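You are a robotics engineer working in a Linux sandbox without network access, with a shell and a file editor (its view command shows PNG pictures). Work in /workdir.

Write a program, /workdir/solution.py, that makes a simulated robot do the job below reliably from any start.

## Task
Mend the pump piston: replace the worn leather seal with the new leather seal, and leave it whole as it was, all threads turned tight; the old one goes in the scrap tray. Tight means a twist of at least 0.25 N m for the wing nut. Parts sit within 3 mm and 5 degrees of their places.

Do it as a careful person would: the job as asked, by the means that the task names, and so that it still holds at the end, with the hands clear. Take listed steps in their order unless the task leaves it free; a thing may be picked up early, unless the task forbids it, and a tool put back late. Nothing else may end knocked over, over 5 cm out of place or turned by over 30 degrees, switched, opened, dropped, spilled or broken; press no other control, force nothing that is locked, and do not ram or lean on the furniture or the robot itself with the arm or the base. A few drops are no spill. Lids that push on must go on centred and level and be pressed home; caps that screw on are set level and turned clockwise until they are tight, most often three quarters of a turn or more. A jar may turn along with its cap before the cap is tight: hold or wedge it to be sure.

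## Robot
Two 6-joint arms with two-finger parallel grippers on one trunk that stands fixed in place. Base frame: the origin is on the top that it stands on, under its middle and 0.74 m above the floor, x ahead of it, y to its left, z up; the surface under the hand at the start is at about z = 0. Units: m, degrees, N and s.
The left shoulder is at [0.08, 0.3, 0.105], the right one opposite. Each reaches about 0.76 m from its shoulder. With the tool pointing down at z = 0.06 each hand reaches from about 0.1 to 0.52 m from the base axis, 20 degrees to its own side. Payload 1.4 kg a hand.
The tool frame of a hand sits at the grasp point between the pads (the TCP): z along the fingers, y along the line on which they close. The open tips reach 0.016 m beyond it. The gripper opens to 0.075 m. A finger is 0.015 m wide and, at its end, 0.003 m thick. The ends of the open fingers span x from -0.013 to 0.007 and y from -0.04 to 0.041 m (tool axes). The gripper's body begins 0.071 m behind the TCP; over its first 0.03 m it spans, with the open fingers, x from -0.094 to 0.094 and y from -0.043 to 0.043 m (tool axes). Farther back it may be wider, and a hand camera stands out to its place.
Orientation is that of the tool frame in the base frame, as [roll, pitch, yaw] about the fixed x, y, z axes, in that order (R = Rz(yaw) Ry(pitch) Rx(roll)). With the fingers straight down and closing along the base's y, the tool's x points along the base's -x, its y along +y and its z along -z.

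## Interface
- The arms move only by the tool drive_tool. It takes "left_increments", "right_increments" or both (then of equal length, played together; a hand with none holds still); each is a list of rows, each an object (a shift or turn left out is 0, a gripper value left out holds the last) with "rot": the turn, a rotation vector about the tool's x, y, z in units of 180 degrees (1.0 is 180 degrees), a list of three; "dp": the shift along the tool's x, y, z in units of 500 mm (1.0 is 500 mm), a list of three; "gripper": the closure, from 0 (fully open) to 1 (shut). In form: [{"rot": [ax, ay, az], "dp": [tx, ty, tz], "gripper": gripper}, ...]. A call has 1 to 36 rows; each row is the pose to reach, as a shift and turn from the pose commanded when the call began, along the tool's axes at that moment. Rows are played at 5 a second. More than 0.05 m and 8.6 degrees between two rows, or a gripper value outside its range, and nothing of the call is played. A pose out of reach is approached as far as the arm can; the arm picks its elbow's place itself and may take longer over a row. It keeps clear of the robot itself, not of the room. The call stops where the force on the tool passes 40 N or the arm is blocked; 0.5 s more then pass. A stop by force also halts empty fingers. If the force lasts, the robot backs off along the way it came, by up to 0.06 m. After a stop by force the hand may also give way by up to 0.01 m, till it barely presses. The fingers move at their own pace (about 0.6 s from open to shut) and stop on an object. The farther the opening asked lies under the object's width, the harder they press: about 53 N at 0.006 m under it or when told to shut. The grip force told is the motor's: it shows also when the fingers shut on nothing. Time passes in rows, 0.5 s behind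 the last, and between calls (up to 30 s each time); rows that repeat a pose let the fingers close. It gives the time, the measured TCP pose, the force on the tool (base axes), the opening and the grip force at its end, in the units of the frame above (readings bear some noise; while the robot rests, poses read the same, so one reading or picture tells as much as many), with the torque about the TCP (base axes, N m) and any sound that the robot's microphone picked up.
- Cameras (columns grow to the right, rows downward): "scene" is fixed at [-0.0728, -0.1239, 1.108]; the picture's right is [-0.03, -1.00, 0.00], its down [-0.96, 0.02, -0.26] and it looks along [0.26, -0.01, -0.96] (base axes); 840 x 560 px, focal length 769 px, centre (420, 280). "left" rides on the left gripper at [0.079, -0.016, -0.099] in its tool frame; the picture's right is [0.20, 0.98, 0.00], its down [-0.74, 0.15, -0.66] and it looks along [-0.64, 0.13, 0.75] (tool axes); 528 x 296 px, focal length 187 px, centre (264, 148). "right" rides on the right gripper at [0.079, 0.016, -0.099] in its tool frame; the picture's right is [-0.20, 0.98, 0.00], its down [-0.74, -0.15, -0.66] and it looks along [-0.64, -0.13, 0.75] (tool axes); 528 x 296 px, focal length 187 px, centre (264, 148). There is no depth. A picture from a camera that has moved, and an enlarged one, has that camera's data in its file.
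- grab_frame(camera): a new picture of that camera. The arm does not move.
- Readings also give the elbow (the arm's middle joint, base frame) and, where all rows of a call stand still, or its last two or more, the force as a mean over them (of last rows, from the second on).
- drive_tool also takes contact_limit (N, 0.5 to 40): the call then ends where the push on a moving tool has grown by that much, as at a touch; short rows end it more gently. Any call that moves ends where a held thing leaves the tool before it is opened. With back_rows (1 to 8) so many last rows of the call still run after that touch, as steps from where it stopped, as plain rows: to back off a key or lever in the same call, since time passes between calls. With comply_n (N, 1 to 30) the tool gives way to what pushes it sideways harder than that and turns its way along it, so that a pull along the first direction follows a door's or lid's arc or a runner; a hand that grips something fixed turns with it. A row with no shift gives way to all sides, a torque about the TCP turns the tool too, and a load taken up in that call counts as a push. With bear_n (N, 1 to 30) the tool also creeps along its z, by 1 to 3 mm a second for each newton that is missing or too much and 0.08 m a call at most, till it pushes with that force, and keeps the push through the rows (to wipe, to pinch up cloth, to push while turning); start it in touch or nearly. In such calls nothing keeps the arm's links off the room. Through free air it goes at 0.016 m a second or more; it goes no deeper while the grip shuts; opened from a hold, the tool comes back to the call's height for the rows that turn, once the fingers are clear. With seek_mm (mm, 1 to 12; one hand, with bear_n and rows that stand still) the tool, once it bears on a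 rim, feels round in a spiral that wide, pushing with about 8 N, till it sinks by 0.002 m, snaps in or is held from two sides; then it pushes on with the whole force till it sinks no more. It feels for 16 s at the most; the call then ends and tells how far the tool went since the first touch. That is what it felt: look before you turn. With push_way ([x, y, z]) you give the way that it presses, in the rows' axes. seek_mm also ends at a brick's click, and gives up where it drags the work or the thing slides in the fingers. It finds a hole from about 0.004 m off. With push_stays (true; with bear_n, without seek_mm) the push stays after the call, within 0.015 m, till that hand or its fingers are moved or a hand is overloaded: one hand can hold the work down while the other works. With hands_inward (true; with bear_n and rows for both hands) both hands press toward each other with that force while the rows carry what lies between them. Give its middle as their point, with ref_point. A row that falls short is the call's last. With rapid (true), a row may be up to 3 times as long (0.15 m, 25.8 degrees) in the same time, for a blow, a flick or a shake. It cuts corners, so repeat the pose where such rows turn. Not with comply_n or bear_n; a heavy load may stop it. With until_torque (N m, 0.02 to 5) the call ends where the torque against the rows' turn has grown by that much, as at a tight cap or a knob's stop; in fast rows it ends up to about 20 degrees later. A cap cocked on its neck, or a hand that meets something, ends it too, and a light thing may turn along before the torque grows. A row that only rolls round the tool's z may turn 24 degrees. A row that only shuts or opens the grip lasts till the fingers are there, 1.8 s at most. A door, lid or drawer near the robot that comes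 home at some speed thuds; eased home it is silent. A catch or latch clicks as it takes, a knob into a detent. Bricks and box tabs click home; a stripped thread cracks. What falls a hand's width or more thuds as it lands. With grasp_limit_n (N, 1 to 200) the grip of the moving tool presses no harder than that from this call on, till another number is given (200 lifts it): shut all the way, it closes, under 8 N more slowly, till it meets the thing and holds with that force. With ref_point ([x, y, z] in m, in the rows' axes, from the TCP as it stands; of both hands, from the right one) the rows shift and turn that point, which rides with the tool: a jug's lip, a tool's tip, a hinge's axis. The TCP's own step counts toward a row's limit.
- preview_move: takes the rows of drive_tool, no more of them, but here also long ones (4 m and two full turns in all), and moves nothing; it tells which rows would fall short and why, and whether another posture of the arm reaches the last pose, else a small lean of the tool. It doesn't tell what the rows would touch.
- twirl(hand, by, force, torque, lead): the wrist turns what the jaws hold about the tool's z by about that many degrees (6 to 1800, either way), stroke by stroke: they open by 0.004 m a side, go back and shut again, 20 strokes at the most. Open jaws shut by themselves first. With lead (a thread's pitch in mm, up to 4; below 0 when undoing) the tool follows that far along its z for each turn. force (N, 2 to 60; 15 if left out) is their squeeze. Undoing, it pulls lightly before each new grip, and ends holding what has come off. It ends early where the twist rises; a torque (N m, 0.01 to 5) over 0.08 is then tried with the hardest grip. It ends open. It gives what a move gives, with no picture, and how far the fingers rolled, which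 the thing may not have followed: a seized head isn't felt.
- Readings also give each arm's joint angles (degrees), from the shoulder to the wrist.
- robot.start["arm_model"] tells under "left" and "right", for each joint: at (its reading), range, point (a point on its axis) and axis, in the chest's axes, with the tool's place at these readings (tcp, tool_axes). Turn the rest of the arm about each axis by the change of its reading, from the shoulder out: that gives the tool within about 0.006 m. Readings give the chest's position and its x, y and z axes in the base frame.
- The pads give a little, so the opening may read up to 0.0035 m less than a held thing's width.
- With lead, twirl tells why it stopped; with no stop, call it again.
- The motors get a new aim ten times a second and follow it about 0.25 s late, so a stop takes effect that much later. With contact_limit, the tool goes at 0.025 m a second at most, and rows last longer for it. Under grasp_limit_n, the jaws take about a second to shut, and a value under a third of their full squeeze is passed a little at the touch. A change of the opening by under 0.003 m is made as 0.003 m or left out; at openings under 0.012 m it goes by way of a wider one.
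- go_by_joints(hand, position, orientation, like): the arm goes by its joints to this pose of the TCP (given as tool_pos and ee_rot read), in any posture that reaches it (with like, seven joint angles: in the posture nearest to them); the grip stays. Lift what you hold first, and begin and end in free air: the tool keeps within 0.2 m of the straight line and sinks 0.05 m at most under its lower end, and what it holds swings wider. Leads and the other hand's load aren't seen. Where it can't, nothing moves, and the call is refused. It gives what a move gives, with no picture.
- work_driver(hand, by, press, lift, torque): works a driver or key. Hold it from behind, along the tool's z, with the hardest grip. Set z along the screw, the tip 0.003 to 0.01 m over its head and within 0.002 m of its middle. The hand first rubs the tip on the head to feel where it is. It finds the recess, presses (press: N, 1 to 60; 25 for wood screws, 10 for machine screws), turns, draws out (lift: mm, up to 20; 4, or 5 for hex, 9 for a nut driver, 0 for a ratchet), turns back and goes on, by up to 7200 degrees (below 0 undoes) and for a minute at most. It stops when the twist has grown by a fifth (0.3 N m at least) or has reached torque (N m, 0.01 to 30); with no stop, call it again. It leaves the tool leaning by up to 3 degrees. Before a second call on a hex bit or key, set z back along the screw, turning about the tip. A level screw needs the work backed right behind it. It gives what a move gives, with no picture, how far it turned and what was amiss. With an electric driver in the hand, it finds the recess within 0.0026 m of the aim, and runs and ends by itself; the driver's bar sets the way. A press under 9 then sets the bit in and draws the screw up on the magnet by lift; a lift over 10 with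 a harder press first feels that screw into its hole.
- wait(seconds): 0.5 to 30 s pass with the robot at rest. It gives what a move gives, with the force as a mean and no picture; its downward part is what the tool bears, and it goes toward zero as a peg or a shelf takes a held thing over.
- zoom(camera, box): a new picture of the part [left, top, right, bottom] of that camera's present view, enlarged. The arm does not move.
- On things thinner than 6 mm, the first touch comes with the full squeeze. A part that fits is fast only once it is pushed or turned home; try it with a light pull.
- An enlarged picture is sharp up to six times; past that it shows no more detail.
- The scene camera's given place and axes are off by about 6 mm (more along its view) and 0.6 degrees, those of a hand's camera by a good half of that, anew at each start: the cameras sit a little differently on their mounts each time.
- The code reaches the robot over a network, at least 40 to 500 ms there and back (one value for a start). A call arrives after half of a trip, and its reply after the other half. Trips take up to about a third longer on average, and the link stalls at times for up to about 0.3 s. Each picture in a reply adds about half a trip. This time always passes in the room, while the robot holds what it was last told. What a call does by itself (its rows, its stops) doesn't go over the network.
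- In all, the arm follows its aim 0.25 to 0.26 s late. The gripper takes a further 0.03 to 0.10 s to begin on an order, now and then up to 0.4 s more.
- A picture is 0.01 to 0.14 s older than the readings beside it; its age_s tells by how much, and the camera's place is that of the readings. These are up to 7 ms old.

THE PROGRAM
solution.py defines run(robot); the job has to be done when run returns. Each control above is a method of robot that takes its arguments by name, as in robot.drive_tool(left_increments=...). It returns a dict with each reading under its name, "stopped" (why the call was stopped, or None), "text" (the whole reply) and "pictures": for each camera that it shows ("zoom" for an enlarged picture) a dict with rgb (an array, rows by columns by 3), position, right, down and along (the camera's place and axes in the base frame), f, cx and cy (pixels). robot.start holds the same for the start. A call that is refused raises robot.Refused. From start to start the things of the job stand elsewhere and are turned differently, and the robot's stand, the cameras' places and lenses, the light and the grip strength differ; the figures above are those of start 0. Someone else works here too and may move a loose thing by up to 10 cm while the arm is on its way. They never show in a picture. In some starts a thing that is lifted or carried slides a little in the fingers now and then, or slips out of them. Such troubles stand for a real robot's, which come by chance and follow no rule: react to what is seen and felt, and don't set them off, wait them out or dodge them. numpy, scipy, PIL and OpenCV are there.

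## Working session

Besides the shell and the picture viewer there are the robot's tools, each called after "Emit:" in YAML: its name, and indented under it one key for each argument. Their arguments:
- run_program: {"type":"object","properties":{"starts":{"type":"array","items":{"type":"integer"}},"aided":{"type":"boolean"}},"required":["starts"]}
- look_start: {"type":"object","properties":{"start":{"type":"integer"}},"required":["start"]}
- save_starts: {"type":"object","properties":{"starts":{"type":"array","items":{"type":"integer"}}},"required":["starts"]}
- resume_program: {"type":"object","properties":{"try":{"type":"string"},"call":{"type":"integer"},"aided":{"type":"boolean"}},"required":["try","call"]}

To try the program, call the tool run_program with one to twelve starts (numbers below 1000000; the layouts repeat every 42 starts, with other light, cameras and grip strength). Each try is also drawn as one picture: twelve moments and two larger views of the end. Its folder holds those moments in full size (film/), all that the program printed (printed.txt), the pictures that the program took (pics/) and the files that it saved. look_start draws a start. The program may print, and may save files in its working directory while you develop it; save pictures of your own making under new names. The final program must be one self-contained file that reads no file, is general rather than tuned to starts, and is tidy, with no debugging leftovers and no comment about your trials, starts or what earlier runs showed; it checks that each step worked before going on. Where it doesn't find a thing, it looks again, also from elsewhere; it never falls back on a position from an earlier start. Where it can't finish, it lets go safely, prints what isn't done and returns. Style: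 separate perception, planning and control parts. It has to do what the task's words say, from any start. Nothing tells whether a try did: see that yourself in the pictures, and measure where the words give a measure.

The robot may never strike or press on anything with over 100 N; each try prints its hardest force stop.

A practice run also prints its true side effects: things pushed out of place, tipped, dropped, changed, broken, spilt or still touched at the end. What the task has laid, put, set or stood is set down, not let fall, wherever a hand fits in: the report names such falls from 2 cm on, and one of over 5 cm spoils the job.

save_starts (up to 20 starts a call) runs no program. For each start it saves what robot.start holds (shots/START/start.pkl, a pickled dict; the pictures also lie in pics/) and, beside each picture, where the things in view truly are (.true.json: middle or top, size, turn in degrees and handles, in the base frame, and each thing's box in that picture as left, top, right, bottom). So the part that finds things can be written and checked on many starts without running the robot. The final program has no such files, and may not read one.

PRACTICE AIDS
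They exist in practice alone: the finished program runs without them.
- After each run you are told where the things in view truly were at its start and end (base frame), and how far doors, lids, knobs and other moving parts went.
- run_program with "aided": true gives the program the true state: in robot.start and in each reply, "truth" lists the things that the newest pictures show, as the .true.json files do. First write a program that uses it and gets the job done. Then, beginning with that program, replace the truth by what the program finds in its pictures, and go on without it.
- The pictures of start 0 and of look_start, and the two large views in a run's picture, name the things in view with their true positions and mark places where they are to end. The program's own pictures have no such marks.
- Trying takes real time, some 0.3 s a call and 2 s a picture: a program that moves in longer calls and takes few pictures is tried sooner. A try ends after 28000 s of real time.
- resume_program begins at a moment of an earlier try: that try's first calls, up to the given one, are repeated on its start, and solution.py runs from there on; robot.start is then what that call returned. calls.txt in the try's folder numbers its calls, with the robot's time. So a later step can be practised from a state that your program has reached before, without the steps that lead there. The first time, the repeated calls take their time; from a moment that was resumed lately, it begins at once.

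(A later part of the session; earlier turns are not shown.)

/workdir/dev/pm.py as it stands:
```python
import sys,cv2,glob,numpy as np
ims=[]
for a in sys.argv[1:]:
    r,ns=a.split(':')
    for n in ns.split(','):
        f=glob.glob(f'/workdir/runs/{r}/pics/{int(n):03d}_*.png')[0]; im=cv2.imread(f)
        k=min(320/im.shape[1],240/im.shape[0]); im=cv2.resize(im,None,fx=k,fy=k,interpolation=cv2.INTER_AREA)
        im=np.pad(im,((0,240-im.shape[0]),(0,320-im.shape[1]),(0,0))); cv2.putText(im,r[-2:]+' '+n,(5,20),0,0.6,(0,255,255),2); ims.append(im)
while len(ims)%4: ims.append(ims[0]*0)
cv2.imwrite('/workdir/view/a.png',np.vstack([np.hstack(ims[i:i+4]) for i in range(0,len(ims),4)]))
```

View /workdir/view/a.png

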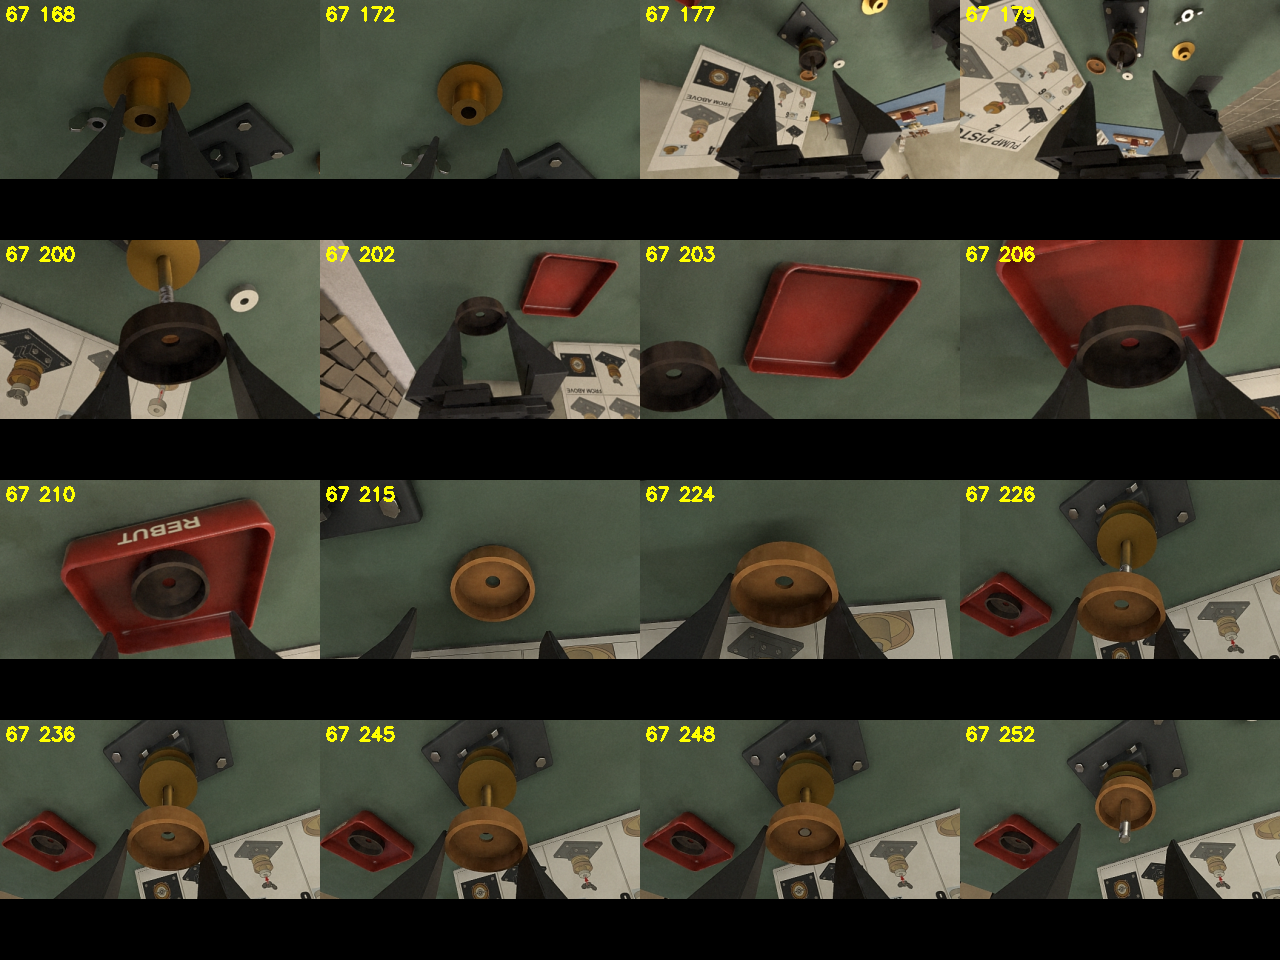

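```bash
cd /workdir; python dev/pm.py 043_start67:382,387,392,399,406,421,423,439; sed -n '345,397p' runs/043_start67/calls.txt | tr '\n' ';'
```

```text
345 670.8 s drive_tool;346 674.2 s drive_tool;347 674.7 s zoom;348 676.9 s drive_tool;349 687.9 s drive_tool;350 694.2 s drive_tool;351 695.6 s drive_tool;352 698.7 s drive_tool;353 699.1 s zoom;354 701.4 s drive_tool;355 712.4 s drive_tool;356 721.2 s drive_tool;357 722.5 s drive_tool;358 725.6 s drive_tool;359 726.0 s zoom;360 728.4 s drive_tool;361 737.2 s drive_tool;362 738.4 s go_by_joints;363 739.9 s drive_tool;364 741.4 s drive_tool;365 743.0 s drive_tool;366 744.6 s drive_tool;367 746.1 s drive_tool;368 747.7 s drive_tool;369 748.8 s go_by_joints;370 750.1 s drive_tool;371 752.4 s drive_tool;372 754.3 s drive_tool;373 756.5 s drive_tool;374 757.0 s zoom;375 759.5 s drive_tool;376 760.0 s zoom;377 762.0 s drive_tool;378 764.0 s drive_tool;379 766.4 s drive_tool;380 767.5 s go_by_joints;381 769.0 s drive_tool;382 770.6 s drive_tool;383 772.1 s drive_tool;384 773.6 s drive_tool;385 775.1 s drive_tool;386 776.7 s drive_tool;387 778.2 s drive_tool;388 779.7 s drive_tool;389 780.8 s drive_tool;390 782.1 s drive_tool;391 782.5 s zoom;392 785.3 s drive_tool;393 791.3 s drive_tool;394 791.8 s grab_frame;395 793.0 s zoom;396 794.2 s grab_frame;397 795.2 s zoom;
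```

View /workdir/view/a.png

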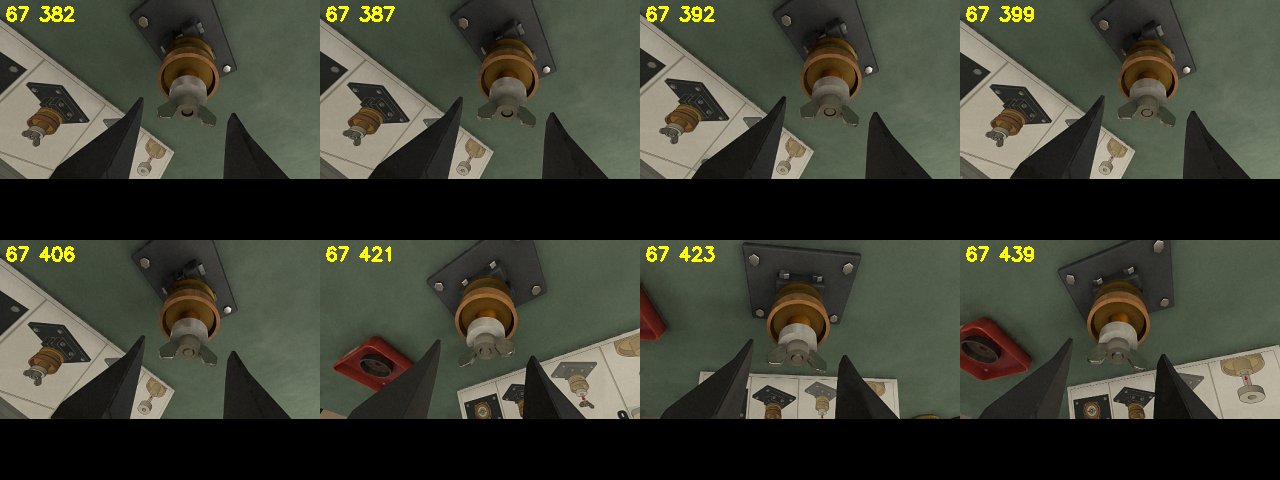

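```bash
cd /workdir; cat src/10_geometry.py src/30_shapes.py src/50_view.py; grep -n "open(\|pickle\|truth\|import os\|TODO\|debug" solution.py; cmp solution.py dev/solution_043.py && echo same
```

```text
# ======================================================================== geometry

MM = 1e-3
DEG = np.pi / 180
UP = np.array([0.0, 0.0, 1.0])


def unit(v):
    v = np.asarray(v, float)
    return v / np.maximum(np.linalg.norm(v, axis=-1, keepdims=True), 1e-12)


def turn(rotvec):
    return cv2.Rodrigues(np.asarray(rotvec, float).reshape(3, 1))[0]


def turn_z(angle):
    return turn([0.0, 0.0, angle])


def rotvec_of(rotation):
    return Rotation.from_matrix(rotation).as_rotvec()


def rotvec_near(rotation, previous):
    """A rotation vector that goes on from a previous one, past a half turn if need be."""
    rotvec = rotvec_of(rotation)
    return min(rotvec, rotvec - 2 * np.pi * unit(rotvec), key=lambda r: np.linalg.norm(r - previous))


def nearest_rotation(matrix):
    u, _, vt = np.linalg.svd(matrix)
    return u @ vt


def turn_between(a, b):
    """The shortest rotation that takes the direction a to the direction b."""
    a, b = unit(a), unit(b)
    axis = np.cross(a, b)
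    if np.linalg.norm(axis) < 1e-9:
        axis = np.cross(a, [1.0, 0.0, 0.0] if abs(a[0]) < 0.9 else [0.0, 1.0, 0.0])
        return np.eye(3) if a @ b > 0 else turn(unit(axis) * np.pi)
    return turn(unit(axis) * np.arctan2(np.linalg.norm(axis), a @ b))


def angle_between(a, b):
    return float(np.arccos(np.clip(unit(a) @ unit(b), -1.0, 1.0)))


def wrap(angle, period=2 * np.pi):
    return (angle + period / 2) % period - period / 2


def frame(rotation=None, position=(0.0, 0.0, 0.0)):
    pose = np.eye(4)
    if rotation is not None:
        pose[:3, :3] = rotation
    pose[:3, 3] = position
    return pose


def inverse(pose):
    return frame(pose[:3, :3].T, -pose[:3, :3].T @ pose[:3, 3])


def apply(pose, points):
    return np.asarray(points, float) @ pose[:3, :3].T + pose[:3, 3]


def shifted(pose, shift):
    return frame(pose[:3, :3], pose[:3, 3] + np.asarray(shift, float))


def difference(pose, reference):
    """Shift and rotation vector, in the outer frame's axes, from reference to pose."""
    return np.r_[pose[:3, 3] - reference[:3, 3], rotvec_of(pose[:3, :3] @ reference[:3, :3].T)]


def displaced(pose, change):
    return frame(turn(change[3:]) @ pose[:3, :3], pose[:3, 3] + change[:3])


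def heading(vector):
    return float(np.arctan2(vector[1], vector[0]))


def along(angle):
    return np.array([np.cos(angle), np.sin(angle), 0.0])



# ======================================================================== shapes
# A shape tells where its edges lie for an eye, which points it hides from that eye and how far
# points stay from it. Shapes are given in mm and answer in m.

SKIN = 0.25 * MM


def circle(radius, height):
    count = int(np.clip(2 * np.pi * radius / (2.5 * MM), 16, 60))
    angles = (np.arange(count) + 0.5) * 2 * np.pi / count
    cos, sin = np.cos(angles), np.sin(angles)
    return np.c_[radius * cos, radius * sin, np.full(count, height)], np.c_[-sin, cos, 0 * sin]


def segment(start, end):
    count = int(np.clip(np.linalg.norm(end - start) / (2.5 * MM), 2, 30))
    shares = (np.arange(count)[:, None] + 1) / (count + 1)
    return start + (end - start) * shares, np.tile(unit(end - start), (count, 1))


class Shape:
    def edges(self, eye):
        return []

    def hides(self, points, eye):
        return np.zeros(len(points), bool)

    def distance(self, points):
        return np.full(len(points), np.inf)

    def outline(self, eye):
        """Points and tangents of the edges that the shape itself leaves in sight."""
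        points, tangents = (np.vstack(column) for column in zip(*self.edges(eye)))
        seen = ~self.hides(points, eye)
        return points[seen], tangents[seen]


class Wire(Shape):
    """Edges along a row of corners."""

    def __init__(self, corners):
        corners = np.array(corners, float) * MM
        self.segments = [segment(a, b) for a, b in zip(corners, corners[1:])]

    def edges(self, eye):
        return self.segments


class Tube(Shape):
    """An upright ring or cylinder, whose radii are smaller by taper at its foot."""

    def __init__(self, inner, outer, low, high, taper=0.0):
        self.inner, self.outer, self.low, self.high = np.array([inner, outer, low, high]) * MM
        self.foot = self.outer - taper * MM
        self.slope = taper / (high - low)
        self.rings = [circle(self.outer, self.high), circle(self.foot, self.low)]
        if inner:
            self.rings.append(circle(self.inner, self.high))

    def edges(self, eye):
        grazing = (self.foot + self.slope * (eye[2] - self.low)) / max(np.hypot(*eye[:2]), MM)
        if abs(grazing) >= 1:
            return self.rings
        sides = [along(heading(eye) + sign * np.arccos(grazing)) for sign in (1, -1)]
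        return self.rings + [segment(side * self.foot + UP * self.low,
                                     side * self.outer + UP * self.high) for side in sides]

    def hides(self, points, eye):
        rays = eye - points
        rise = np.where(np.abs(rays[:, 2]) < 1e-9, 1e-9, rays[:, 2])
        bounds = (np.array([[self.low + SKIN], [self.high - SKIN]]) - points[:, 2]) / rise
        enter, leave = np.maximum(bounds.min(0), 0), np.minimum(bounds.max(0), 1)
        nearest = -(points * rays)[:, :2].sum(1) / np.maximum((rays[:, :2] ** 2).sum(1), 1e-12)
        stops = points + rays * np.array([enter, np.clip(nearest, enter, leave), leave])[..., None]
        radii = np.hypot(stops[..., 0], stops[..., 1]) + self.slope * (self.high - stops[..., 2])
        return (leave > enter) & (radii.min(0) < self.outer - SKIN) & (radii.max(0) > self.inner + SKIN)

    def distance(self, points):
        radii = np.hypot(points[:, 0], points[:, 1])
        beside = np.maximum(radii - self.outer, self.inner - radii if self.inner else -np.inf)
        beyond = np.maximum(self.low - points[:, 2], points[:, 2] - self.high)
        return np.maximum(beside, beyond)


class Block(Shape):
    """The convex hull of some corners. It has no edges to look for."""

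    def __init__(self, corners):
        planes = ConvexHull(np.array(corners, float) * MM).equations
        self.planes = np.unique(planes.round(7), axis=0)

    def heights(self, points):
        return points @ self.planes[:, :3].T + self.planes[:, 3]

    def hides(self, points, eye):
        near, far = self.heights(points) + SKIN, self.heights(eye) + SKIN
        crossing = near / np.where(np.abs(near - far) < 1e-12, 1e-12, near - far)
        enter = np.where(near > far, crossing, 0).max(1, initial=0)
        leave = np.where(near <= far, crossing, 1).min(1, initial=1)
        return enter < leave

    def distance(self, points):
        return self.heights(points).max(1)


def box(xs, ys, zs):
    return Block(list(itertools.product(xs, ys, zs)))


class Slab(Block):
    """A flat box with rounded edges, of which only the silhouette shows."""

    def __init__(self, half_x, half_y, height, rounding, corner=0.0):
        self.rounding, self.corner = rounding * MM, corner * MM
        self.half = np.array([half_x, half_y, height / 2]) * MM - self.rounding
        self.middle = UP * height / 2 * MM
        super().__init__((self.middle + self.half * list(itertools.product((-1, 1), repeat=3))) / MM)

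    def edges(self, eye):
        found = []
        for length, side, level in itertools.product((0, 1), (-1, 1), (-1, 1)):
            way = np.eye(3)[length]
            outward = np.eye(3)[1 - length] * side + UP * level
            centre = self.middle + self.half * outward
            sight = (eye - centre) * (1 - way)
            across = unit(np.cross(way, sight))
            normal = unit(across * np.sign(across @ outward) + sight * self.rounding / (sight @ sight))
            if (normal * outward).min() >= 0:
                centre, half = centre + normal * self.rounding, way * (self.half - self.corner)
                found.append(segment(centre - half, centre + half))
        return found

    def distance(self, points):
        return super().distance(points) - self.rounding


class Group(Shape):
    """Shapes that belong together, each given alone or with its pose."""

    def __init__(self, members):
        self.members = [m if isinstance(m, tuple) else (m, np.eye(4)) for m in members]

    def edges(self, eye):
        return [(apply(pose, points), tangents @ pose[:3, :3].T) for shape, pose in self.members
                for points, tangents in shape.edges(apply(inverse(pose), eye))]

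    def hides(self, points, eye):
        hidden = super().hides(points, eye)
        for shape, pose in self.members:
            hidden |= shape.hides(apply(inverse(pose), points), apply(inverse(pose), eye))
        return hidden

    def distance(self, points):
        least = super().distance(points)
        for shape, pose in self.members:
            least = np.minimum(least, shape.distance(apply(inverse(pose), points)))
        return least


# ======================================================================== perception

class View:
    """A picture, with the pose that its camera is taken to have."""

    def __init__(self, picture, pose=None):
        self.rgb = np.ascontiguousarray(picture["rgb"])
        self.size = np.array(self.rgb.shape[1::-1])
        self.focal = float(picture["f"])
        self.centre = np.array([picture["cx"], picture["cy"]], float)
        axes = np.column_stack([picture["right"], picture["down"], picture["along"]])
        self.pose = frame(nearest_rotation(axes), picture["position"]) if pose is None else pose
        self.smooth = cv2.GaussianBlur(self.rgb.astype(np.float32), (0, 0), 0.7)
        self.maps = {}
        self.earlier = None

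    @property
    def eye(self):
        return self.pose[:3, 3]

    def project(self, points):
        """Pixel coordinates; what lies behind the camera lands far outside the picture."""
        local = apply(inverse(self.pose), points)
        pixels = self.centre + self.focal * local[..., :2] / np.maximum(local[..., 2:], MM)
        return np.where(local[..., 2:] > MM, np.clip(pixels, -1e4, 1e4), -1e4)

    def ray(self, pixel):
        return unit(self.pose[:3, :3] @ np.r_[(pixel - self.centre) / self.focal, 1.0])

    def inside(self, pixels, margin=3):
        return ((pixels > margin) & (pixels < self.size - margin)).all(-1)

    def sample(self, pixels):
        grid = (pixels - 0.5).astype(np.float32)
        return cv2.remap(self.smooth, grid[..., 0], grid[..., 1], cv2.INTER_LINEAR,
                         borderMode=cv2.BORDER_REPLICATE)

    def normals(self, points, tangents):
        way = unit(self.project(points + 0.1 * MM * tangents) - self.project(points))
        return np.c_[-way[:, 1], way[:, 0]]

    @cached_property
    def edge_maps(self):
        """For twelve directions, how well each pixel shows an edge that faces that way."""
        blurred = cv2.GaussianBlur(self.smooth, (0, 0), 1.0)
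        dx, dy = cv2.Sobel(blurred, -1, 1, 0) / 8, cv2.Sobel(blurred, -1, 0, 1) / 8
        slopes = [np.minimum(np.linalg.norm(dx * np.cos(angle) + dy * np.sin(angle), axis=2), 6)
                  for angle in np.arange(12, dtype=np.float32) * np.float32(np.pi / 12)]
        return [slopes[i] - 0.7 * slopes[(i + 6) % 12] for i in range(12)]

    @cached_property
    def tints(self):
        """Each pixel's red-green, blue-green and brightness, as logarithms against the table's."""
        red, green, blue = np.moveaxis(np.log(self.smooth + 4), 2, 0)
        tints = np.dstack([red - green, blue - green, (red + green + blue) / 3])
        table = (tints[..., 0] < 0.03) & (tints[..., 0] + tints[..., 1] < -0.18)
        return tints - (np.median(tints[table], axis=0) if table.any() else 0.0)

    def likeness(self, colour, points):
        """From 0 to 1, how much each point shows a colour; unknown ones get a middling value."""
        pixels = self.project(points)
        inside = self.inside(pixels, 0)
        columns, rows = np.moveaxis(np.where(inside[..., None], pixels, 0).astype(int), -1, 0)
        if colour not in self.maps:
            self.maps[colour] = colour(self)
        return np.where(inside, self.maps[colour][rows, columns], 0.3)

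    def reds(self):
        """The same view with nothing in it but the silhouettes of what is red."""
        view = copy.copy(self)
        view.smooth = np.dstack([np.clip(self.tints[..., 0] - 0.3, 0, 0.45) * 200] * 3).astype(np.float32)
        vars(view).pop("edge_maps", None)
        return view

    def nearest_edges(self, pixels, normals, scale):
        """The offset along each normal to the likeliest edge near by, and its contrast."""
        steps = np.arange(-2 * scale - 3, 2 * scale + 3.01, 0.5)
        line = pixels[:, None] + normals[:, None] * steps[:, None]
        tangents = np.c_[normals[:, 1], -normals[:, 0]][:, None]
        profile = sum(self.sample(line + tangents * aside) for aside in (-1.5, 0, 1.5)) / 3
        pairs = profile[:, 1:] + profile[:, :-1]
        slope = np.linalg.norm(pairs[:, 2:] - pairs[:, :-2], axis=2) / 2
        before, middle, after = slope[:, :-2], slope[:, 1:-1], slope[:, 2:]
        offsets = steps[2:-3] + 0.25
        merit = np.sqrt(np.minimum(middle, 25)) * np.exp(-0.5 * (offsets / scale) ** 2)
        merit *= (middle >= before) & (middle > after)
        best = np.arange(len(pixels)), merit.argmax(1)
        bend = np.minimum(before[best] - 2 * middle[best] + after[best], -1e-6)
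        fine = 0.5 * np.clip(0.5 * (before[best] - after[best]) / bend, -1, 1)
        return offsets[best[1]] + fine, middle[best] * (merit[best] > 0)


class Vacancy(Shape):
    """Where a view shows bare table. As a cover, it keeps other views from finding anything there."""

    def __init__(self, view):
        self.view = view

    def hides(self, points, eye):
        return self.view.likeness(open_table, points) > 0.5


class Camera:
    """One of the robot's cameras. Each view gets the pose that the caller takes it to have."""

    def __init__(self, robot, name):
        self.robot, self.name = robot, name
        self.whole = View(robot.start["pictures"][name])

    def picture(self, pose, points=None):
        """A new view, enlarged onto some points where they are given."""
        if points is None:
            return View(self.robot.grab_frame(camera=self.name)["pictures"][self.name], pose)
        size = self.whole.size
        pixels = np.clip(self.whole.project(apply(self.whole.pose @ inverse(pose), points)), 0, size)
        half = size / 2 * np.clip((np.ptp(pixels, axis=0) / size).max(), 1 / 4, 1)
        middle = np.clip((pixels.min(0) + pixels.max(0)) / 2, half, size - half)
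        corners = [int(round(edge)) for edge in (*(middle - half), *(middle + half))]
        picture = self.robot.zoom(camera=self.name, box=corners)["pictures"]["zoom"]
        return View(picture, pose)


@dataclass
class Match:
    pose: np.ndarray
    support: float
    seen: float


def edges_in_sight(view, shape, pose, cover):
    """The outline's points and tangents that should show, and what share of it they are."""
    points, tangents = shape.outline(apply(inverse(pose), view.eye))
    points, tangents = apply(pose, points), tangents @ pose[:3, :3].T
    seen = view.inside(view.project(points)) & ~cover.hides(points, view.eye)
    return points[seen], tangents[seen], float(seen.mean())


def slide(view, shape, pose, cover, reach):
    """Slides the outline over the picture by up to reach pixels; gives the best score and shift."""
    points, tangents = shape.outline(apply(inverse(pose), view.eye))
    points, tangents = apply(pose, points), tangents @ pose[:3, :3].T
    normals = view.normals(points, tangents)
    facing = np.round(np.arctan2(normals[:, 1], normals[:, 0]) / (np.pi / 12)).astype(int) % 12
    scores = np.zeros((2 * reach + 1, 2 * reach + 1), np.float32)
    seen = ~cover.hides(points, view.eye)
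    for corner, index in zip(np.floor(view.project(points[seen])).astype(int) - reach, facing[seen]):
        (left, top), (right, bottom) = np.clip([corner, corner + 2 * reach + 1], 0, view.size)
        if right > left and bottom > top:
            x, y = left - corner[0], top - corner[1]
            patch = view.edge_maps[index][top:bottom, left:right]
            scores[y:y + bottom - top, x:x + right - left] += patch
    row, column = np.unravel_index(scores.argmax(), scores.shape)
    return float(scores.max()), np.array([column, row]) - reach


def align(view, shape, pose, spread, cover, scales=(5, 3.5, 2.5, 2, 1.5, 1.2, 1.2)):
    """Draws the outline onto the picture's edges. spread is how far the pose may well be off."""
    start, stiffness = pose, 1 / np.square(spread)
    support = seen = 0.0
    for scale in scales:
        points, tangents, seen = edges_in_sight(view, shape, pose, cover)
        if len(points) < 12:
            return Match(pose, 0.0, seen)
        pixels, normals = view.project(points), view.normals(points, tangents)
        offsets, contrast = view.nearest_edges(pixels, normals, scale)
        trust = np.minimum(contrast / 10, 1) * (contrast > 2)
        local = apply(inverse(pose), points)
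        for _ in range(4):
            points = apply(pose, local)
            misses = offsets - ((view.project(points) - pixels) * normals).sum(1)
            weights = trust / (1 + (misses / (0.4 * scale)) ** 2)
            ahead = apply(inverse(view.pose), points)
            pull = np.c_[normals, -(normals * ahead[:, :2]).sum(1) / ahead[:, 2]]
            pull = pull * view.focal / ahead[:, 2:] @ view.pose[:3, :3].T
            jacobian = np.c_[pull, np.cross(points - pose[:3, 3], pull)]
            pose = displaced(pose, np.linalg.solve(
                jacobian.T * weights @ jacobian + np.diag(stiffness),
                jacobian.T * weights @ misses - stiffness * difference(pose, start)))
        support = float(np.mean(np.clip(contrast / 3 - 1, 0, 1) * np.exp(-(misses / 0.8) ** 4)))
    return Match(pose, support, seen)


def match(view, shape, guesses, spread, cover=Shape(), reach=15 * MM, swing=False):
    """Fits a shape near the best of some guessed poses. With swing, the guesses are off because
    the camera points another way than it is taken to; else the thing itself stands elsewhere."""
    tried = []
    for pose in guesses:
        middle = apply(pose, shape.outline(apply(inverse(pose), view.eye))[0].mean(0))
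        sight, pixel = middle - view.eye, view.project(middle)
        pixels = int(min(reach * view.focal / np.linalg.norm(sight), 150)) + 1
        score, shift = slide(view, shape, pose, cover, pixels)
        ray = view.ray(pixel + shift)
        if swing:
            pose = frame(turn_between(sight, ray), view.eye) @ shifted(pose, -view.eye)
        elif abs(ray[2]) > 0.1:
            pose = shifted(pose, ray * sight[2] / ray[2] - sight)
        tried.append((score, pose))
    tried.sort(key=lambda entry: -entry[0])
    return max((align(view, shape, pose, spread, cover) for _, pose in tried[:3]),
               key=lambda found: found.support)
same
```

Emit:
run_program:
  starts: [74,75,76,77,78,79,80,81,86,87,88,128]

```text
start 74: the program ran to its end; ended at 718 s after 372 calls; force stops 0; side effects: none; picture: runs/044_start74/film.png
truly, at the start (base frame, m): piston body middle [0.31, 0.07, 0.059], turned -90.0 degrees; new leather seal middle [0.331, 0.231, 0.009], turned 112.0 degrees; follower middle [0.31, 0.07, 0.089], turned -90.0 degrees; spacer middle [0.31, 0.07, 0.108], turned -90.0 degrees; wing nut middle [0.31, 0.07, 0.126], turned -90.0 degrees; worn leather seal middle [0.31, 0.07, 0.081], turned -90.0 degrees; scrap tray top [0.34, -0.2, 0.004], turned -90.0 degrees; scrap tray middle [0.34, -0.2, 0.015], turned -90.0 degrees; leaflet middle [0.562, 0.192, 0.133], turned -72.0 degrees; pump barrel middle [0.64, -0.43, 0.108], turned -90.0 degrees; bench oiler middle [0.67, 0.61, 0.086], turned -60.0 degrees
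truly, at the end (base frame, m): piston body middle [0.31, 0.07, 0.059], turned -90.0 degrees; new leather seal middle [0.31, 0.07, 0.08], turned 85.0 degrees; follower middle [0.31, 0.07, 0.089], turned -31.0 degrees; spacer middle [0.31, 0.07, 0.108], turned -90.0 degrees; wing nut middle [0.31, 0.07, 0.126], turned -121.0 degrees; worn leather seal middle [0.334, -0.2, 0.013], turned -142.0 degrees; scrap tray top [0.34, -0.2, 0.004], turned -90.0 degrees; scrap tray middle [0.34, -0.2, 0.015], turned -90.0 degrees
Setback: the follower left the fingers
Done: the new seal is fitted, the wing nut is tight and the worn seal lies in the tray.

start 75: the program ran to its end; ended at 1084 s after 661 calls; force stops 0; side effects: none; picture: runs/044_start75/film.png
truly, at the start (base frame, m): piston body middle [0.26, -0.18, 0.059], turned -90.0 degrees; new leather seal middle [0.142, -0.065, 0.009], turned -108.0 degrees; follower middle [0.26, -0.18, 0.089], turned -90.0 degrees; spacer middle [0.26, -0.18, 0.108], turned -90.0 degrees; wing nut middle [0.26, -0.18, 0.126], turned -90.0 degrees; worn leather seal middle [0.26, -0.18, 0.081], turned -90.0 degrees; scrap tray top [0.29, -0.45, 0.004], turned -90.0 degrees; scrap tray middle [0.29, -0.45, 0.015], turned -90.0 degrees; bench oiler middle [0.62, 0.36, 0.086], turned -60.0 degrees; tallow tin middle [0.63, 0.24, 0.023], turned -80.0 degrees; leaflet middle [0.583, -0.106, 0.133], turned -87.0 degrees; pump barrel middle [0.59, -0.68, 0.108], turned -90.0 degrees
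truly, at the end (base frame, m): piston body middle [0.26, -0.18, 0.059], turned -90.0 degrees; new leather seal middle [0.26, -0.18, 0.081], turned -113.0 degrees; follower middle [0.26, -0.18, 0.089], turned -57.0 degrees; spacer middle [0.26, -0.18, 0.108], turned -90.0 degrees; wing nut middle [0.385, -0.249, 0.01], turned -82.0 degrees; worn leather seal middle [0.29, -0.449, 0.013], turned -125.0 degrees; scrap tray top [0.29, -0.45, 0.004], turned -90.0 degrees; scrap tray middle [0.29, -0.45, 0.015], turned -90.0 degrees
Setback: the new seal is not as it was
Setback: the new seal left the fingers
Setback: the follower left the fingers
Setback: the follower is not as it was
Setback: the follower is not as it was
Setback: the wing nut does not go onto the rod
Setback: the wing nut does not go onto the rod
Setback: the wing nut does not go onto the rod
Setback: the wing nut left the fingers
Setback: moving the wing nut about does not help
Setback: moving the wing nut about does not help
Setback: moving the wing nut about does not help
Setback: moving the wing nut about does not help
Setback: moving the wing nut about does not help
Not done: the wing nut is not on its seat; the wing nut has not been turned tight.

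start 76: the program ran to its end; ended at 687 s after 342 calls; force stops 0; side effects: none; picture: runs/044_start76/film.png
truly, at the start (base frame, m): piston body middle [0.311, -0.085, 0.059], turned -45.0 degrees; new leather seal middle [0.222, 0.174, 0.009], turned 42.0 degrees; follower middle [0.311, -0.085, 0.089], turned -45.0 degrees; spacer middle [0.311, -0.085, 0.108], turned -45.0 degrees; wing nut middle [0.311, -0.085, 0.126], turned -45.0 degrees; worn leather seal middle [0.311, -0.085, 0.081], turned -45.0 degrees; scrap tray top [0.523, -0.255, 0.004], turned -45.0 degrees; scrap tray middle [0.523, -0.255, 0.015], turned -45.0 degrees; tallow tin middle [0.276, 0.474, 0.023], turned -35.0 degrees; leaflet middle [0.572, -0.004, 0.133], turned -55.0 degrees; bench oiler middle [0.184, 0.552, 0.086], turned -15.0 degrees
truly, at the end (base frame, m): piston body middle [0.311, -0.085, 0.059], turned -45.0 degrees; new leather seal middle [0.312, -0.085, 0.08], turned 10.0 degrees; follower middle [0.311, -0.085, 0.089], turned -45.0 degrees; spacer middle [0.311, -0.085, 0.108], turned -44.0 degrees; wing nut middle [0.311, -0.085, 0.126], turned -38.0 degrees; worn leather seal middle [0.526, -0.252, 0.013], turned -35.0 degrees; scrap tray top [0.523, -0.255, 0.004], turned -45.0 degrees; bench oiler middle [0.184, 0.552, 0.086], turned -15.0 degrees; tallow tin middle [0.276, 0.474, 0.023], turned -35.0 degrees
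Done: the new seal is fitted, the wing nut is tight and the worn seal lies in the tray.

start 77: the program ran to its end; ended at 774 s after 430 calls; force stops 0; side effects: none; picture: runs/044_start77/film.png
truly, at the start (base frame, m): piston body middle [0.31, -0.18, 0.059], turned -90.0 degrees; new leather seal middle [0.312, -0.065, 0.009], turned 169.0 degrees; follower middle [0.31, -0.18, 0.089], turned -90.0 degrees; spacer middle [0.31, -0.18, 0.108], turned -90.0 degrees; wing nut middle [0.31, -0.18, 0.126], turned -90.0 degrees; worn leather seal middle [0.31, -0.18, 0.081], turned -90.0 degrees; scrap tray top [0.34, -0.45, 0.004], turned -90.0 degrees; leaflet middle [0.576, -0.244, 0.133], turned -86.0 degrees; scrap tray middle [0.34, -0.45, 0.015], turned -90.0 degrees; bench oiler middle [0.67, 0.36, 0.086], turned -60.0 degrees; tallow tin middle [0.68, 0.24, 0.023], turned -80.0 degrees
truly, at the end (base frame, m): piston body middle [0.31, -0.18, 0.059], turned -90.0 degrees; new leather seal middle [0.31, -0.18, 0.08], turned -150.0 degrees; follower middle [0.31, -0.18, 0.089], turned -83.0 degrees; spacer middle [0.31, -0.18, 0.108], turned -88.0 degrees; wing nut middle [0.31, -0.18, 0.126], turned -53.0 degrees; worn leather seal middle [0.335, -0.45, 0.013], turned -111.0 degrees; scrap tray top [0.34, -0.45, 0.004], turned -90.0 degrees; scrap tray middle [0.34, -0.45, 0.015], turned -90.0 degrees
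Done: the new seal is fitted, the wing nut is tight and the worn seal lies in the tray.

start 78: the program ran to its end; ended at 640 s after 375 calls; force stops 0; side effects: none; picture: runs/044_start78/film.png
truly, at the start (base frame, m): piston body middle [0.31, 0.07, 0.059], turned -90.0 degrees; new leather seal middle [0.22, 0.125, 0.009], turned -158.0 degrees; follower middle [0.31, 0.07, 0.089], turned -90.0 degrees; spacer middle [0.31, 0.07, 0.108], turned -90.0 degrees; wing nut middle [0.31, 0.07, 0.126], turned -90.0 degrees; worn leather seal middle [0.31, 0.07, 0.081], turned -90.0 degrees; scrap tray top [0.34, -0.2, 0.004], turned -90.0 degrees; scrap tray middle [0.34, -0.2, 0.015], turned -90.0 degrees; pump barrel middle [0.64, -0.43, 0.108], turned -90.0 degrees; leaflet middle [0.575, -0.045, 0.133], turned -84.0 degrees; bench oiler middle [0.67, 0.61, 0.086], turned -60.0 degrees
truly, at the end (base frame, m): piston body middle [0.31, 0.07, 0.059], turned -90.0 degrees; new leather seal middle [0.31, 0.07, 0.08], turned 29.0 degrees; follower middle [0.31, 0.07, 0.089], turned -89.0 degrees; spacer middle [0.31, 0.07, 0.108], turned -89.0 degrees; wing nut middle [0.31, 0.07, 0.126], turned -119.0 degrees; worn leather seal middle [0.336, -0.2, 0.013], turned -139.0 degrees; scrap tray top [0.34, -0.2, 0.004], turned -90.0 degrees; scrap tray middle [0.34, -0.2, 0.015], turned -90.0 degrees
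Setback: the worn seal left the fingers
Done: the new seal is fitted, the wing nut is tight and the worn seal lies in the tray.

start 79: the program ran to its end; ended at 690 s after 356 calls; force stops 0; side effects: none; picture: runs/044_start79/film.png
truly, at the start (base frame, m): piston body middle [0.31, 0.07, 0.059], turned -90.0 degrees; new leather seal middle [0.205, 0.102, 0.009], turned 134.0 degrees; follower middle [0.31, 0.07, 0.089], turned -90.0 degrees; spacer middle [0.31, 0.07, 0.108], turned -90.0 degrees; wing nut middle [0.31, 0.07, 0.126], turned -90.0 degrees; worn leather seal middle [0.31, 0.07, 0.081], turned -90.0 degrees; scrap tray top [0.34, -0.2, 0.004], turned -90.0 degrees; scrap tray middle [0.34, -0.2, 0.015], turned -90.0 degrees; pump barrel middle [0.64, -0.43, 0.108], turned -90.0 degrees; leaflet middle [0.521, -0.015, 0.133], turned -90.0 degrees; bench oiler middle [0.67, 0.61, 0.086], turned -60.0 degrees
truly, at the end (base frame, m): piston body middle [0.31, 0.07, 0.059], turned -90.0 degrees; new leather seal middle [0.31, 0.07, 0.08], turned -123.0 degrees; follower middle [0.31, 0.07, 0.089], turned -91.0 degrees; spacer middle [0.31, 0.07, 0.108], turned -90.0 degrees; wing nut middle [0.31, 0.07, 0.126], turned -124.0 degrees; worn leather seal middle [0.34, -0.201, 0.013], turned -129.0 degrees; scrap tray top [0.34, -0.2, 0.004], turned -90.0 degrees
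Done: the new seal is fitted, the wing nut is tight and the worn seal lies in the tray.

start 80: the program ran to its end; ended at 599 s after 356 calls; force stops 0; side effects: none; picture: runs/044_start80/film.png
truly, at the start (base frame, m): piston body middle [0.31, 0.07, 0.059], turned -90.0 degrees; new leather seal middle [0.319, 0.216, 0.009], turned -127.0 degrees; follower middle [0.31, 0.07, 0.089], turned -90.0 degrees; spacer middle [0.31, 0.07, 0.108], turned -90.0 degrees; wing nut middle [0.31, 0.07, 0.126], turned -90.0 degrees; worn leather seal middle [0.31, 0.07, 0.081], turned -90.0 degrees; scrap tray top [0.34, -0.2, 0.004], turned -90.0 degrees; scrap tray middle [0.34, -0.2, 0.015], turned -90.0 degrees; pump barrel middle [0.64, -0.43, 0.108], turned -90.0 degrees; tallow tin middle [0.68, 0.49, 0.023], turned -80.0 degrees; leaflet middle [0.639, 0.022, 0.133], turned -91.0 degrees; bench oiler middle [0.67, 0.61, 0.086], turned -60.0 degrees
truly, at the end (base frame, m): piston body middle [0.31, 0.07, 0.059], turned -90.0 degrees; new leather seal middle [0.31, 0.07, 0.08], turned -150.0 degrees; follower middle [0.31, 0.07, 0.089], turned -91.0 degrees; spacer middle [0.31, 0.07, 0.108], turned -91.0 degrees; wing nut middle [0.31, 0.07, 0.126], turned -121.0 degrees; worn leather seal middle [0.334, -0.2, 0.013], turned -142.0 degrees; scrap tray top [0.34, -0.2, 0.004], turned -90.0 degrees; scrap tray middle [0.34, -0.2, 0.015], turned -90.0 degrees
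Done: the new seal is fitted, the wing nut is tight and the worn seal lies in the tray.

start 81: the program ran to its end; ended at 778 s after 431 calls; force stops 0; side effects: none; picture: runs/044_start81/film.png
truly, at the start (base frame, m): piston body middle [0.31, 0.07, 0.059], turned -90.0 degrees; new leather seal middle [0.307, 0.185, 0.009], turned -163.0 degrees; follower middle [0.31, 0.07, 0.089], turned -90.0 degrees; spacer middle [0.31, 0.07, 0.108], turned -90.0 degrees; wing nut middle [0.31, 0.07, 0.126], turned -90.0 degrees; worn leather seal middle [0.31, 0.07, 0.081], turned -90.0 degrees; scrap tray top [0.34, -0.2, 0.004], turned -90.0 degrees; scrap tray middle [0.34, -0.2, 0.015], turned -90.0 degrees; leaflet middle [0.591, 0.147, 0.133], turned -110.0 degrees; pump barrel middle [0.64, -0.43, 0.108], turned -90.0 degrees; tallow tin middle [0.68, 0.49, 0.023], turned -80.0 degrees; bench oiler middle [0.67, 0.61, 0.086], turned -60.0 degrees
truly, at the end (base frame, m): piston body middle [0.31, 0.07, 0.059], turned -90.0 degrees; new leather seal middle [0.31, 0.07, 0.08], turned -121.0 degrees; follower middle [0.31, 0.07, 0.089], turned -87.0 degrees; spacer middle [0.31, 0.07, 0.108], turned -89.0 degrees; wing nut middle [0.31, 0.07, 0.126], turned -116.0 degrees; worn leather seal middle [0.339, -0.202, 0.013], turned -125.0 degrees; scrap tray top [0.34, -0.2, 0.004], turned -90.0 degrees; scrap tray middle [0.34, -0.2, 0.015], turned -90.0 degrees
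Done: the new seal is fitted, the wing nut is tight and the worn seal lies in the tray.

start 86: the program ran to its end; ended at 716 s after 422 calls; force stops 0; side effects: none; picture: runs/044_start86/film.png
truly, at the start (base frame, m): piston body middle [0.31, 0.07, 0.059], turned -90.0 degrees; new leather seal middle [0.221, 0.153, 0.009], turned -110.0 degrees; follower middle [0.31, 0.07, 0.089], turned -90.0 degrees; spacer middle [0.31, 0.07, 0.108], turned -90.0 degrees; wing nut middle [0.31, 0.07, 0.126], turned -90.0 degrees; worn leather seal middle [0.31, 0.07, 0.081], turned -90.0 degrees; scrap tray top [0.34, -0.2, 0.004], turned -90.0 degrees; scrap tray middle [0.34, -0.2, 0.015], turned -90.0 degrees; leaflet middle [0.593, 0.1, 0.133], turned -107.0 degrees; pump barrel middle [0.64, -0.43, 0.108], turned -90.0 degrees; tallow tin middle [0.68, 0.49, 0.023], turned -80.0 degrees; bench oiler middle [0.67, 0.61, 0.086], turned -60.0 degrees
truly, at the end (base frame, m): piston body middle [0.31, 0.07, 0.059], turned -90.0 degrees; new leather seal middle [0.31, 0.07, 0.08], turned -113.0 degrees; follower middle [0.31, 0.07, 0.089], turned -90.0 degrees; spacer middle [0.31, 0.07, 0.108], turned -90.0 degrees; wing nut middle [0.31, 0.07, 0.126], turned -121.0 degrees; worn leather seal middle [0.334, -0.203, 0.013], turned -143.0 degrees; scrap tray top [0.34, -0.2, 0.004], turned -90.0 degrees; scrap tray middle [0.34, -0.2, 0.015], turned -90.0 degrees
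Done: the new seal is fitted, the wing nut is tight and the worn seal lies in the tray.

start 87: the program ran to its end; ended at 633 s after 362 calls; force stops 0; side effects: none; picture: runs/044_start87/film.png
truly, at the start (base frame, m): piston body middle [0.31, 0.07, 0.059], turned -90.0 degrees; new leather seal middle [0.258, 0.218, 0.009], turned 111.0 degrees; follower middle [0.31, 0.07, 0.089], turned -90.0 degrees; spacer middle [0.31, 0.07, 0.108], turned -90.0 degrees; wing nut middle [0.31, 0.07, 0.126], turned -90.0 degrees; worn leather seal middle [0.31, 0.07, 0.081], turned -90.0 degrees; scrap tray top [0.34, -0.2, 0.004], turned -90.0 degrees; scrap tray middle [0.34, -0.2, 0.015], turned -90.0 degrees; pump barrel middle [0.64, -0.43, 0.108], turned -90.0 degrees; leaflet middle [0.569, -0.051, 0.133], turned -106.0 degrees; tallow tin middle [0.68, 0.49, 0.023], turned -80.0 degrees; bench oiler middle [0.67, 0.61, 0.086], turned -60.0 degrees
truly, at the end (base frame, m): piston body middle [0.31, 0.07, 0.059], turned -90.0 degrees; new leather seal middle [0.31, 0.07, 0.08], turned 92.0 degrees; follower middle [0.31, 0.07, 0.089], turned -91.0 degrees; spacer middle [0.31, 0.07, 0.108], turned -91.0 degrees; wing nut middle [0.31, 0.07, 0.126], turned -123.0 degrees; worn leather seal middle [0.336, -0.2, 0.013], turned -158.0 degrees; scrap tray top [0.34, -0.2, 0.004], turned -90.0 degrees; scrap tray middle [0.34, -0.2, 0.015], turned -90.0 degrees
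Done: the new seal is fitted, the wing nut is tight and the worn seal lies in the tray.

start 88: the program ran to its end; ended at 714 s after 476 calls; force stops 0; side effects: none; picture: runs/044_start88/film.png
truly, at the start (base frame, m): piston body middle [0.26, -0.28, 0.059], turned -90.0 degrees; new leather seal middle [0.284, -0.179, 0.009], turned 132.0 degrees; follower middle [0.26, -0.28, 0.089], turned -90.0 degrees; spacer middle [0.26, -0.28, 0.108], turned -90.0 degrees; wing nut middle [0.26, -0.28, 0.126], turned -90.0 degrees; worn leather seal middle [0.26, -0.28, 0.081], turned -90.0 degrees; scrap tray top [0.29, -0.55, 0.004], turned -90.0 degrees; leaflet middle [0.537, -0.376, 0.133], turned -97.0 degrees; bench oiler middle [0.62, 0.26, 0.086], turned -60.0 degrees; tallow tin middle [0.63, 0.14, 0.023], turned -80.0 degrees; scrap tray middle [0.29, -0.55, 0.015], turned -90.0 degrees
truly, at the end (base frame, m): piston body middle [0.26, -0.28, 0.059], turned -90.0 degrees; new leather seal middle [0.26, -0.28, 0.08], turned 2.0 degrees; follower middle [0.26, -0.28, 0.089], turned -92.0 degrees; spacer middle [0.26, -0.28, 0.108], turned -90.0 degrees; wing nut middle [0.26, -0.28, 0.126], turned -70.0 degrees; worn leather seal middle [0.29, -0.55, 0.013], turned -106.0 degrees; scrap tray top [0.29, -0.55, 0.004], turned -90.0 degrees; scrap tray middle [0.29, -0.55, 0.015], turned -90.0 degrees; breakfast tray middle [0.235, 0.745, 0.013], turned -90.0 degrees
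Done: the new seal is fitted, the wing nut is tight and the worn seal lies in the tray.

start 128: the program ran to its end; ended at 640 s after 346 calls; force stops 0; side effects: none; picture: runs/044_start128/film.png
truly, at the start (base frame, m): piston body middle [0.31, 0.07, 0.059], turned -90.0 degrees; new leather seal middle [0.221, 0.153, 0.009], turned -110.0 degrees; follower middle [0.31, 0.07, 0.089], turned -90.0 degrees; spacer middle [0.31, 0.07, 0.108], turned -90.0 degrees; wing nut middle [0.31, 0.07, 0.126], turned -90.0 degrees; worn leather seal middle [0.31, 0.07, 0.081], turned -90.0 degrees; scrap tray top [0.34, -0.2, 0.004], turned -90.0 degrees; scrap tray middle [0.34, -0.2, 0.015], turned -90.0 degrees; leaflet middle [0.593, 0.1, 0.133], turned -107.0 degrees; pump barrel middle [0.64, -0.43, 0.108], turned -90.0 degrees; tallow tin middle [0.68, 0.49, 0.023], turned -80.0 degrees; bench oiler middle [0.67, 0.61, 0.086], turned -60.0 degrees
truly, at the end (base frame, m): piston body middle [0.31, 0.07, 0.059], turned -90.0 degrees; new leather seal middle [0.31, 0.07, 0.08], turned -111.0 degrees; follower middle [0.31, 0.07, 0.089], turned -88.0 degrees; spacer middle [0.31, 0.07, 0.108], turned -90.0 degrees; wing nut middle [0.31, 0.07, 0.126], turned -119.0 degrees; worn leather seal middle [0.333, -0.2, 0.013], turned -125.0 degrees; scrap tray top [0.34, -0.2, 0.004], turned -90.0 degrees; scrap tray middle [0.34, -0.2, 0.015], turned -90.0 degrees
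Done: the new seal is fitted, the wing nut is tight and the worn seal lies in the tray.
```

```bash
cd /workdir; ls runs/044_start75/pics/*.png | sed 's/.*\///; s/_zoom.png//; s/.png//' | tr '\n' ' '; grep -n go_by runs/044_start75/calls.txt | tr '\n' ';'
```

```text
000_left 000_right 000_scene 001_scene 002 003_scene 004 005_scene 006 013_scene 014_scene 015 016_scene 017 021_right 023_right 026_right 029 031 034 037 040 046 053 059 066 072 079 085 091 097 103 109 116 123 126 130 133 138 141 145 148 154 157 161 164 170 173_right 174 176 180 183 184_right 185 186 187 188 192_scene 193 194_right 195 197 206 213 215_scene 216 218 224 226 235 237 239 243 246 252 258 261_scene 262 263_right 264 265 266_scene 267 269 275 278 282 284 291_left 293_left 295_left 297 300 302 304 307 315 317 321 326 332 334 344 346 351 353 359 361 368 370 375 377 382 384 394 403 405 407 410 419 421 423 426 430 432 435 441 443 447 449 453 455 462 464 475 478 480 483 490 492 495 499 501 504 512 514 518 520 524 526 534 536 541 546 551 553 556 560 562 565 571 573 576 578 581 583 587 590 594 596 603 609 611_scene 612 613_right 614 615 616 617 618 619 620_scene 621 622 623 624 625 626 629_scene 630 633 641 643 647 649 656 658 663 665 670 672 676 678 686 688 692 694 701 703 707 7:7 5.8 s go_by_joints;9:9 13.0 s go_by_joints;16:16 23.6 s go_by_joints;158:158 306.5 s go_by_joints;175:175 340.9 s go_by_joints;218:218 403.9 s go_by_joints;247:247 476.5 s go_by_joints;250:250 488.1 s go_by_joints;265:265 525.7 s go_by_joints;282:282 562.0 s go_by_joints;363:363 671.3 s go_by_joints;379:379 686.6 s go_by_joints;388:388 695.3 s go_by_joints;398:398 705.1 s go_by_joints;400:400 707.5 s go_by_joints;434:434 749.6 s go_by_joints;446:446 761.6 s go_by_joints;455:455 770.3 s go_by_joints;467:467 782.3 s go_by_joints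;469:469 784.7 s go_by_joints;505:505 830.6 s go_by_joints;514:514 839.1 s go_by_joints;525:525 850.0 s go_by_joints;535:535 859.2 s go_by_joints;537:537 861.6 s go_by_joints;555:555 888.9 s go_by_joints;581:581 934.7 s go_by_joints;656:656 1071.9 s go_by_joints;657:657 1072.8 s go_by_joints;658:658 1073.7 s go_by_joints;659:659 1074.6 s go_by_joints;660:660 1075.5 s go_by_joints;
```

View /workdir/runs/044_start75/film.png

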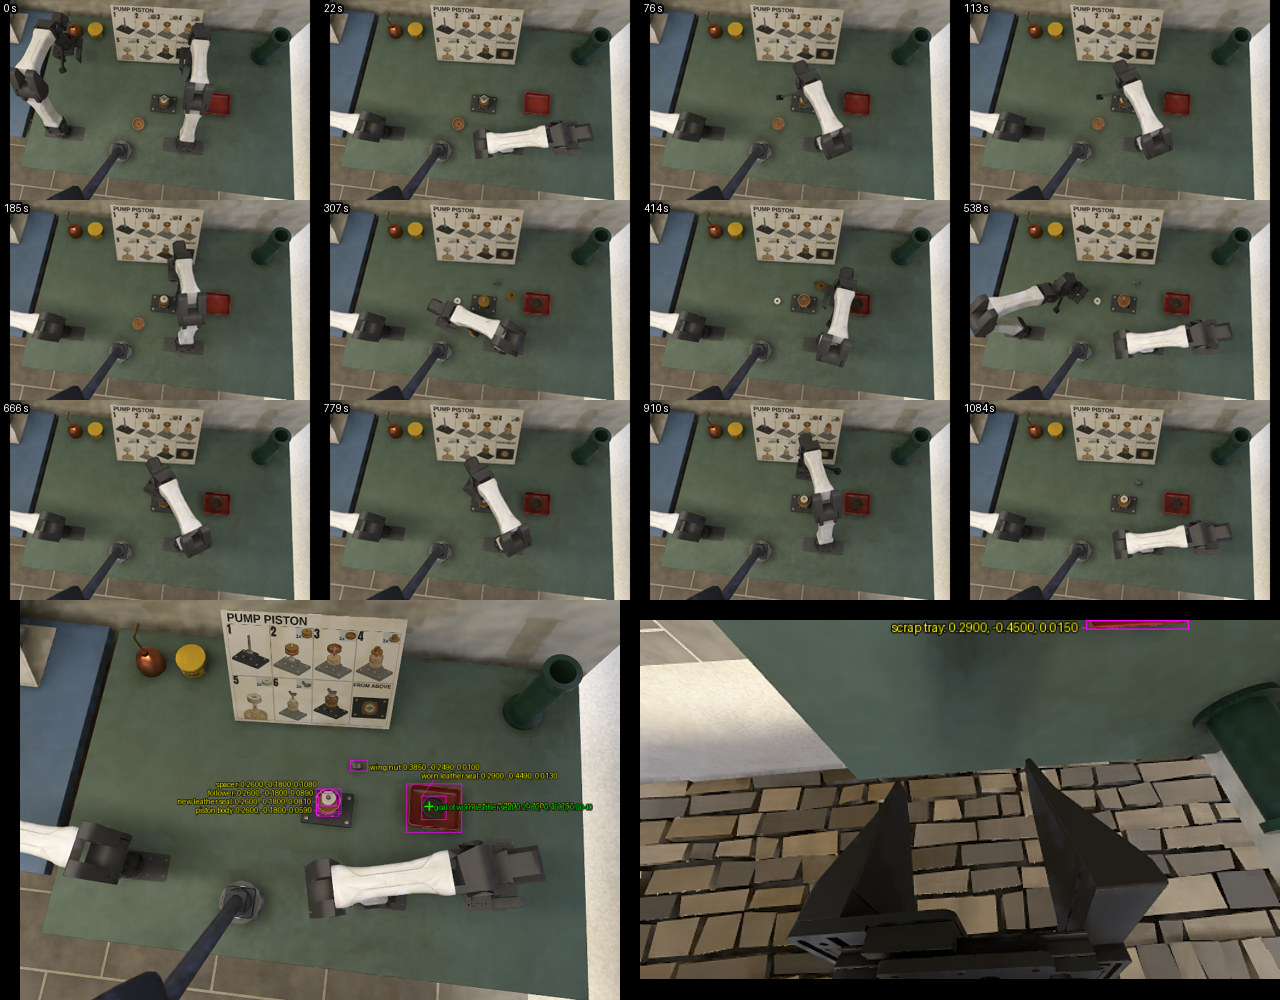

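```bash
cd /workdir; python dev/pm.py 044_start75:375,382,384,394,403,405,407,410,419,421,423,426,430,432,435,441,443,447,449,453
```

```text
(no output)
```

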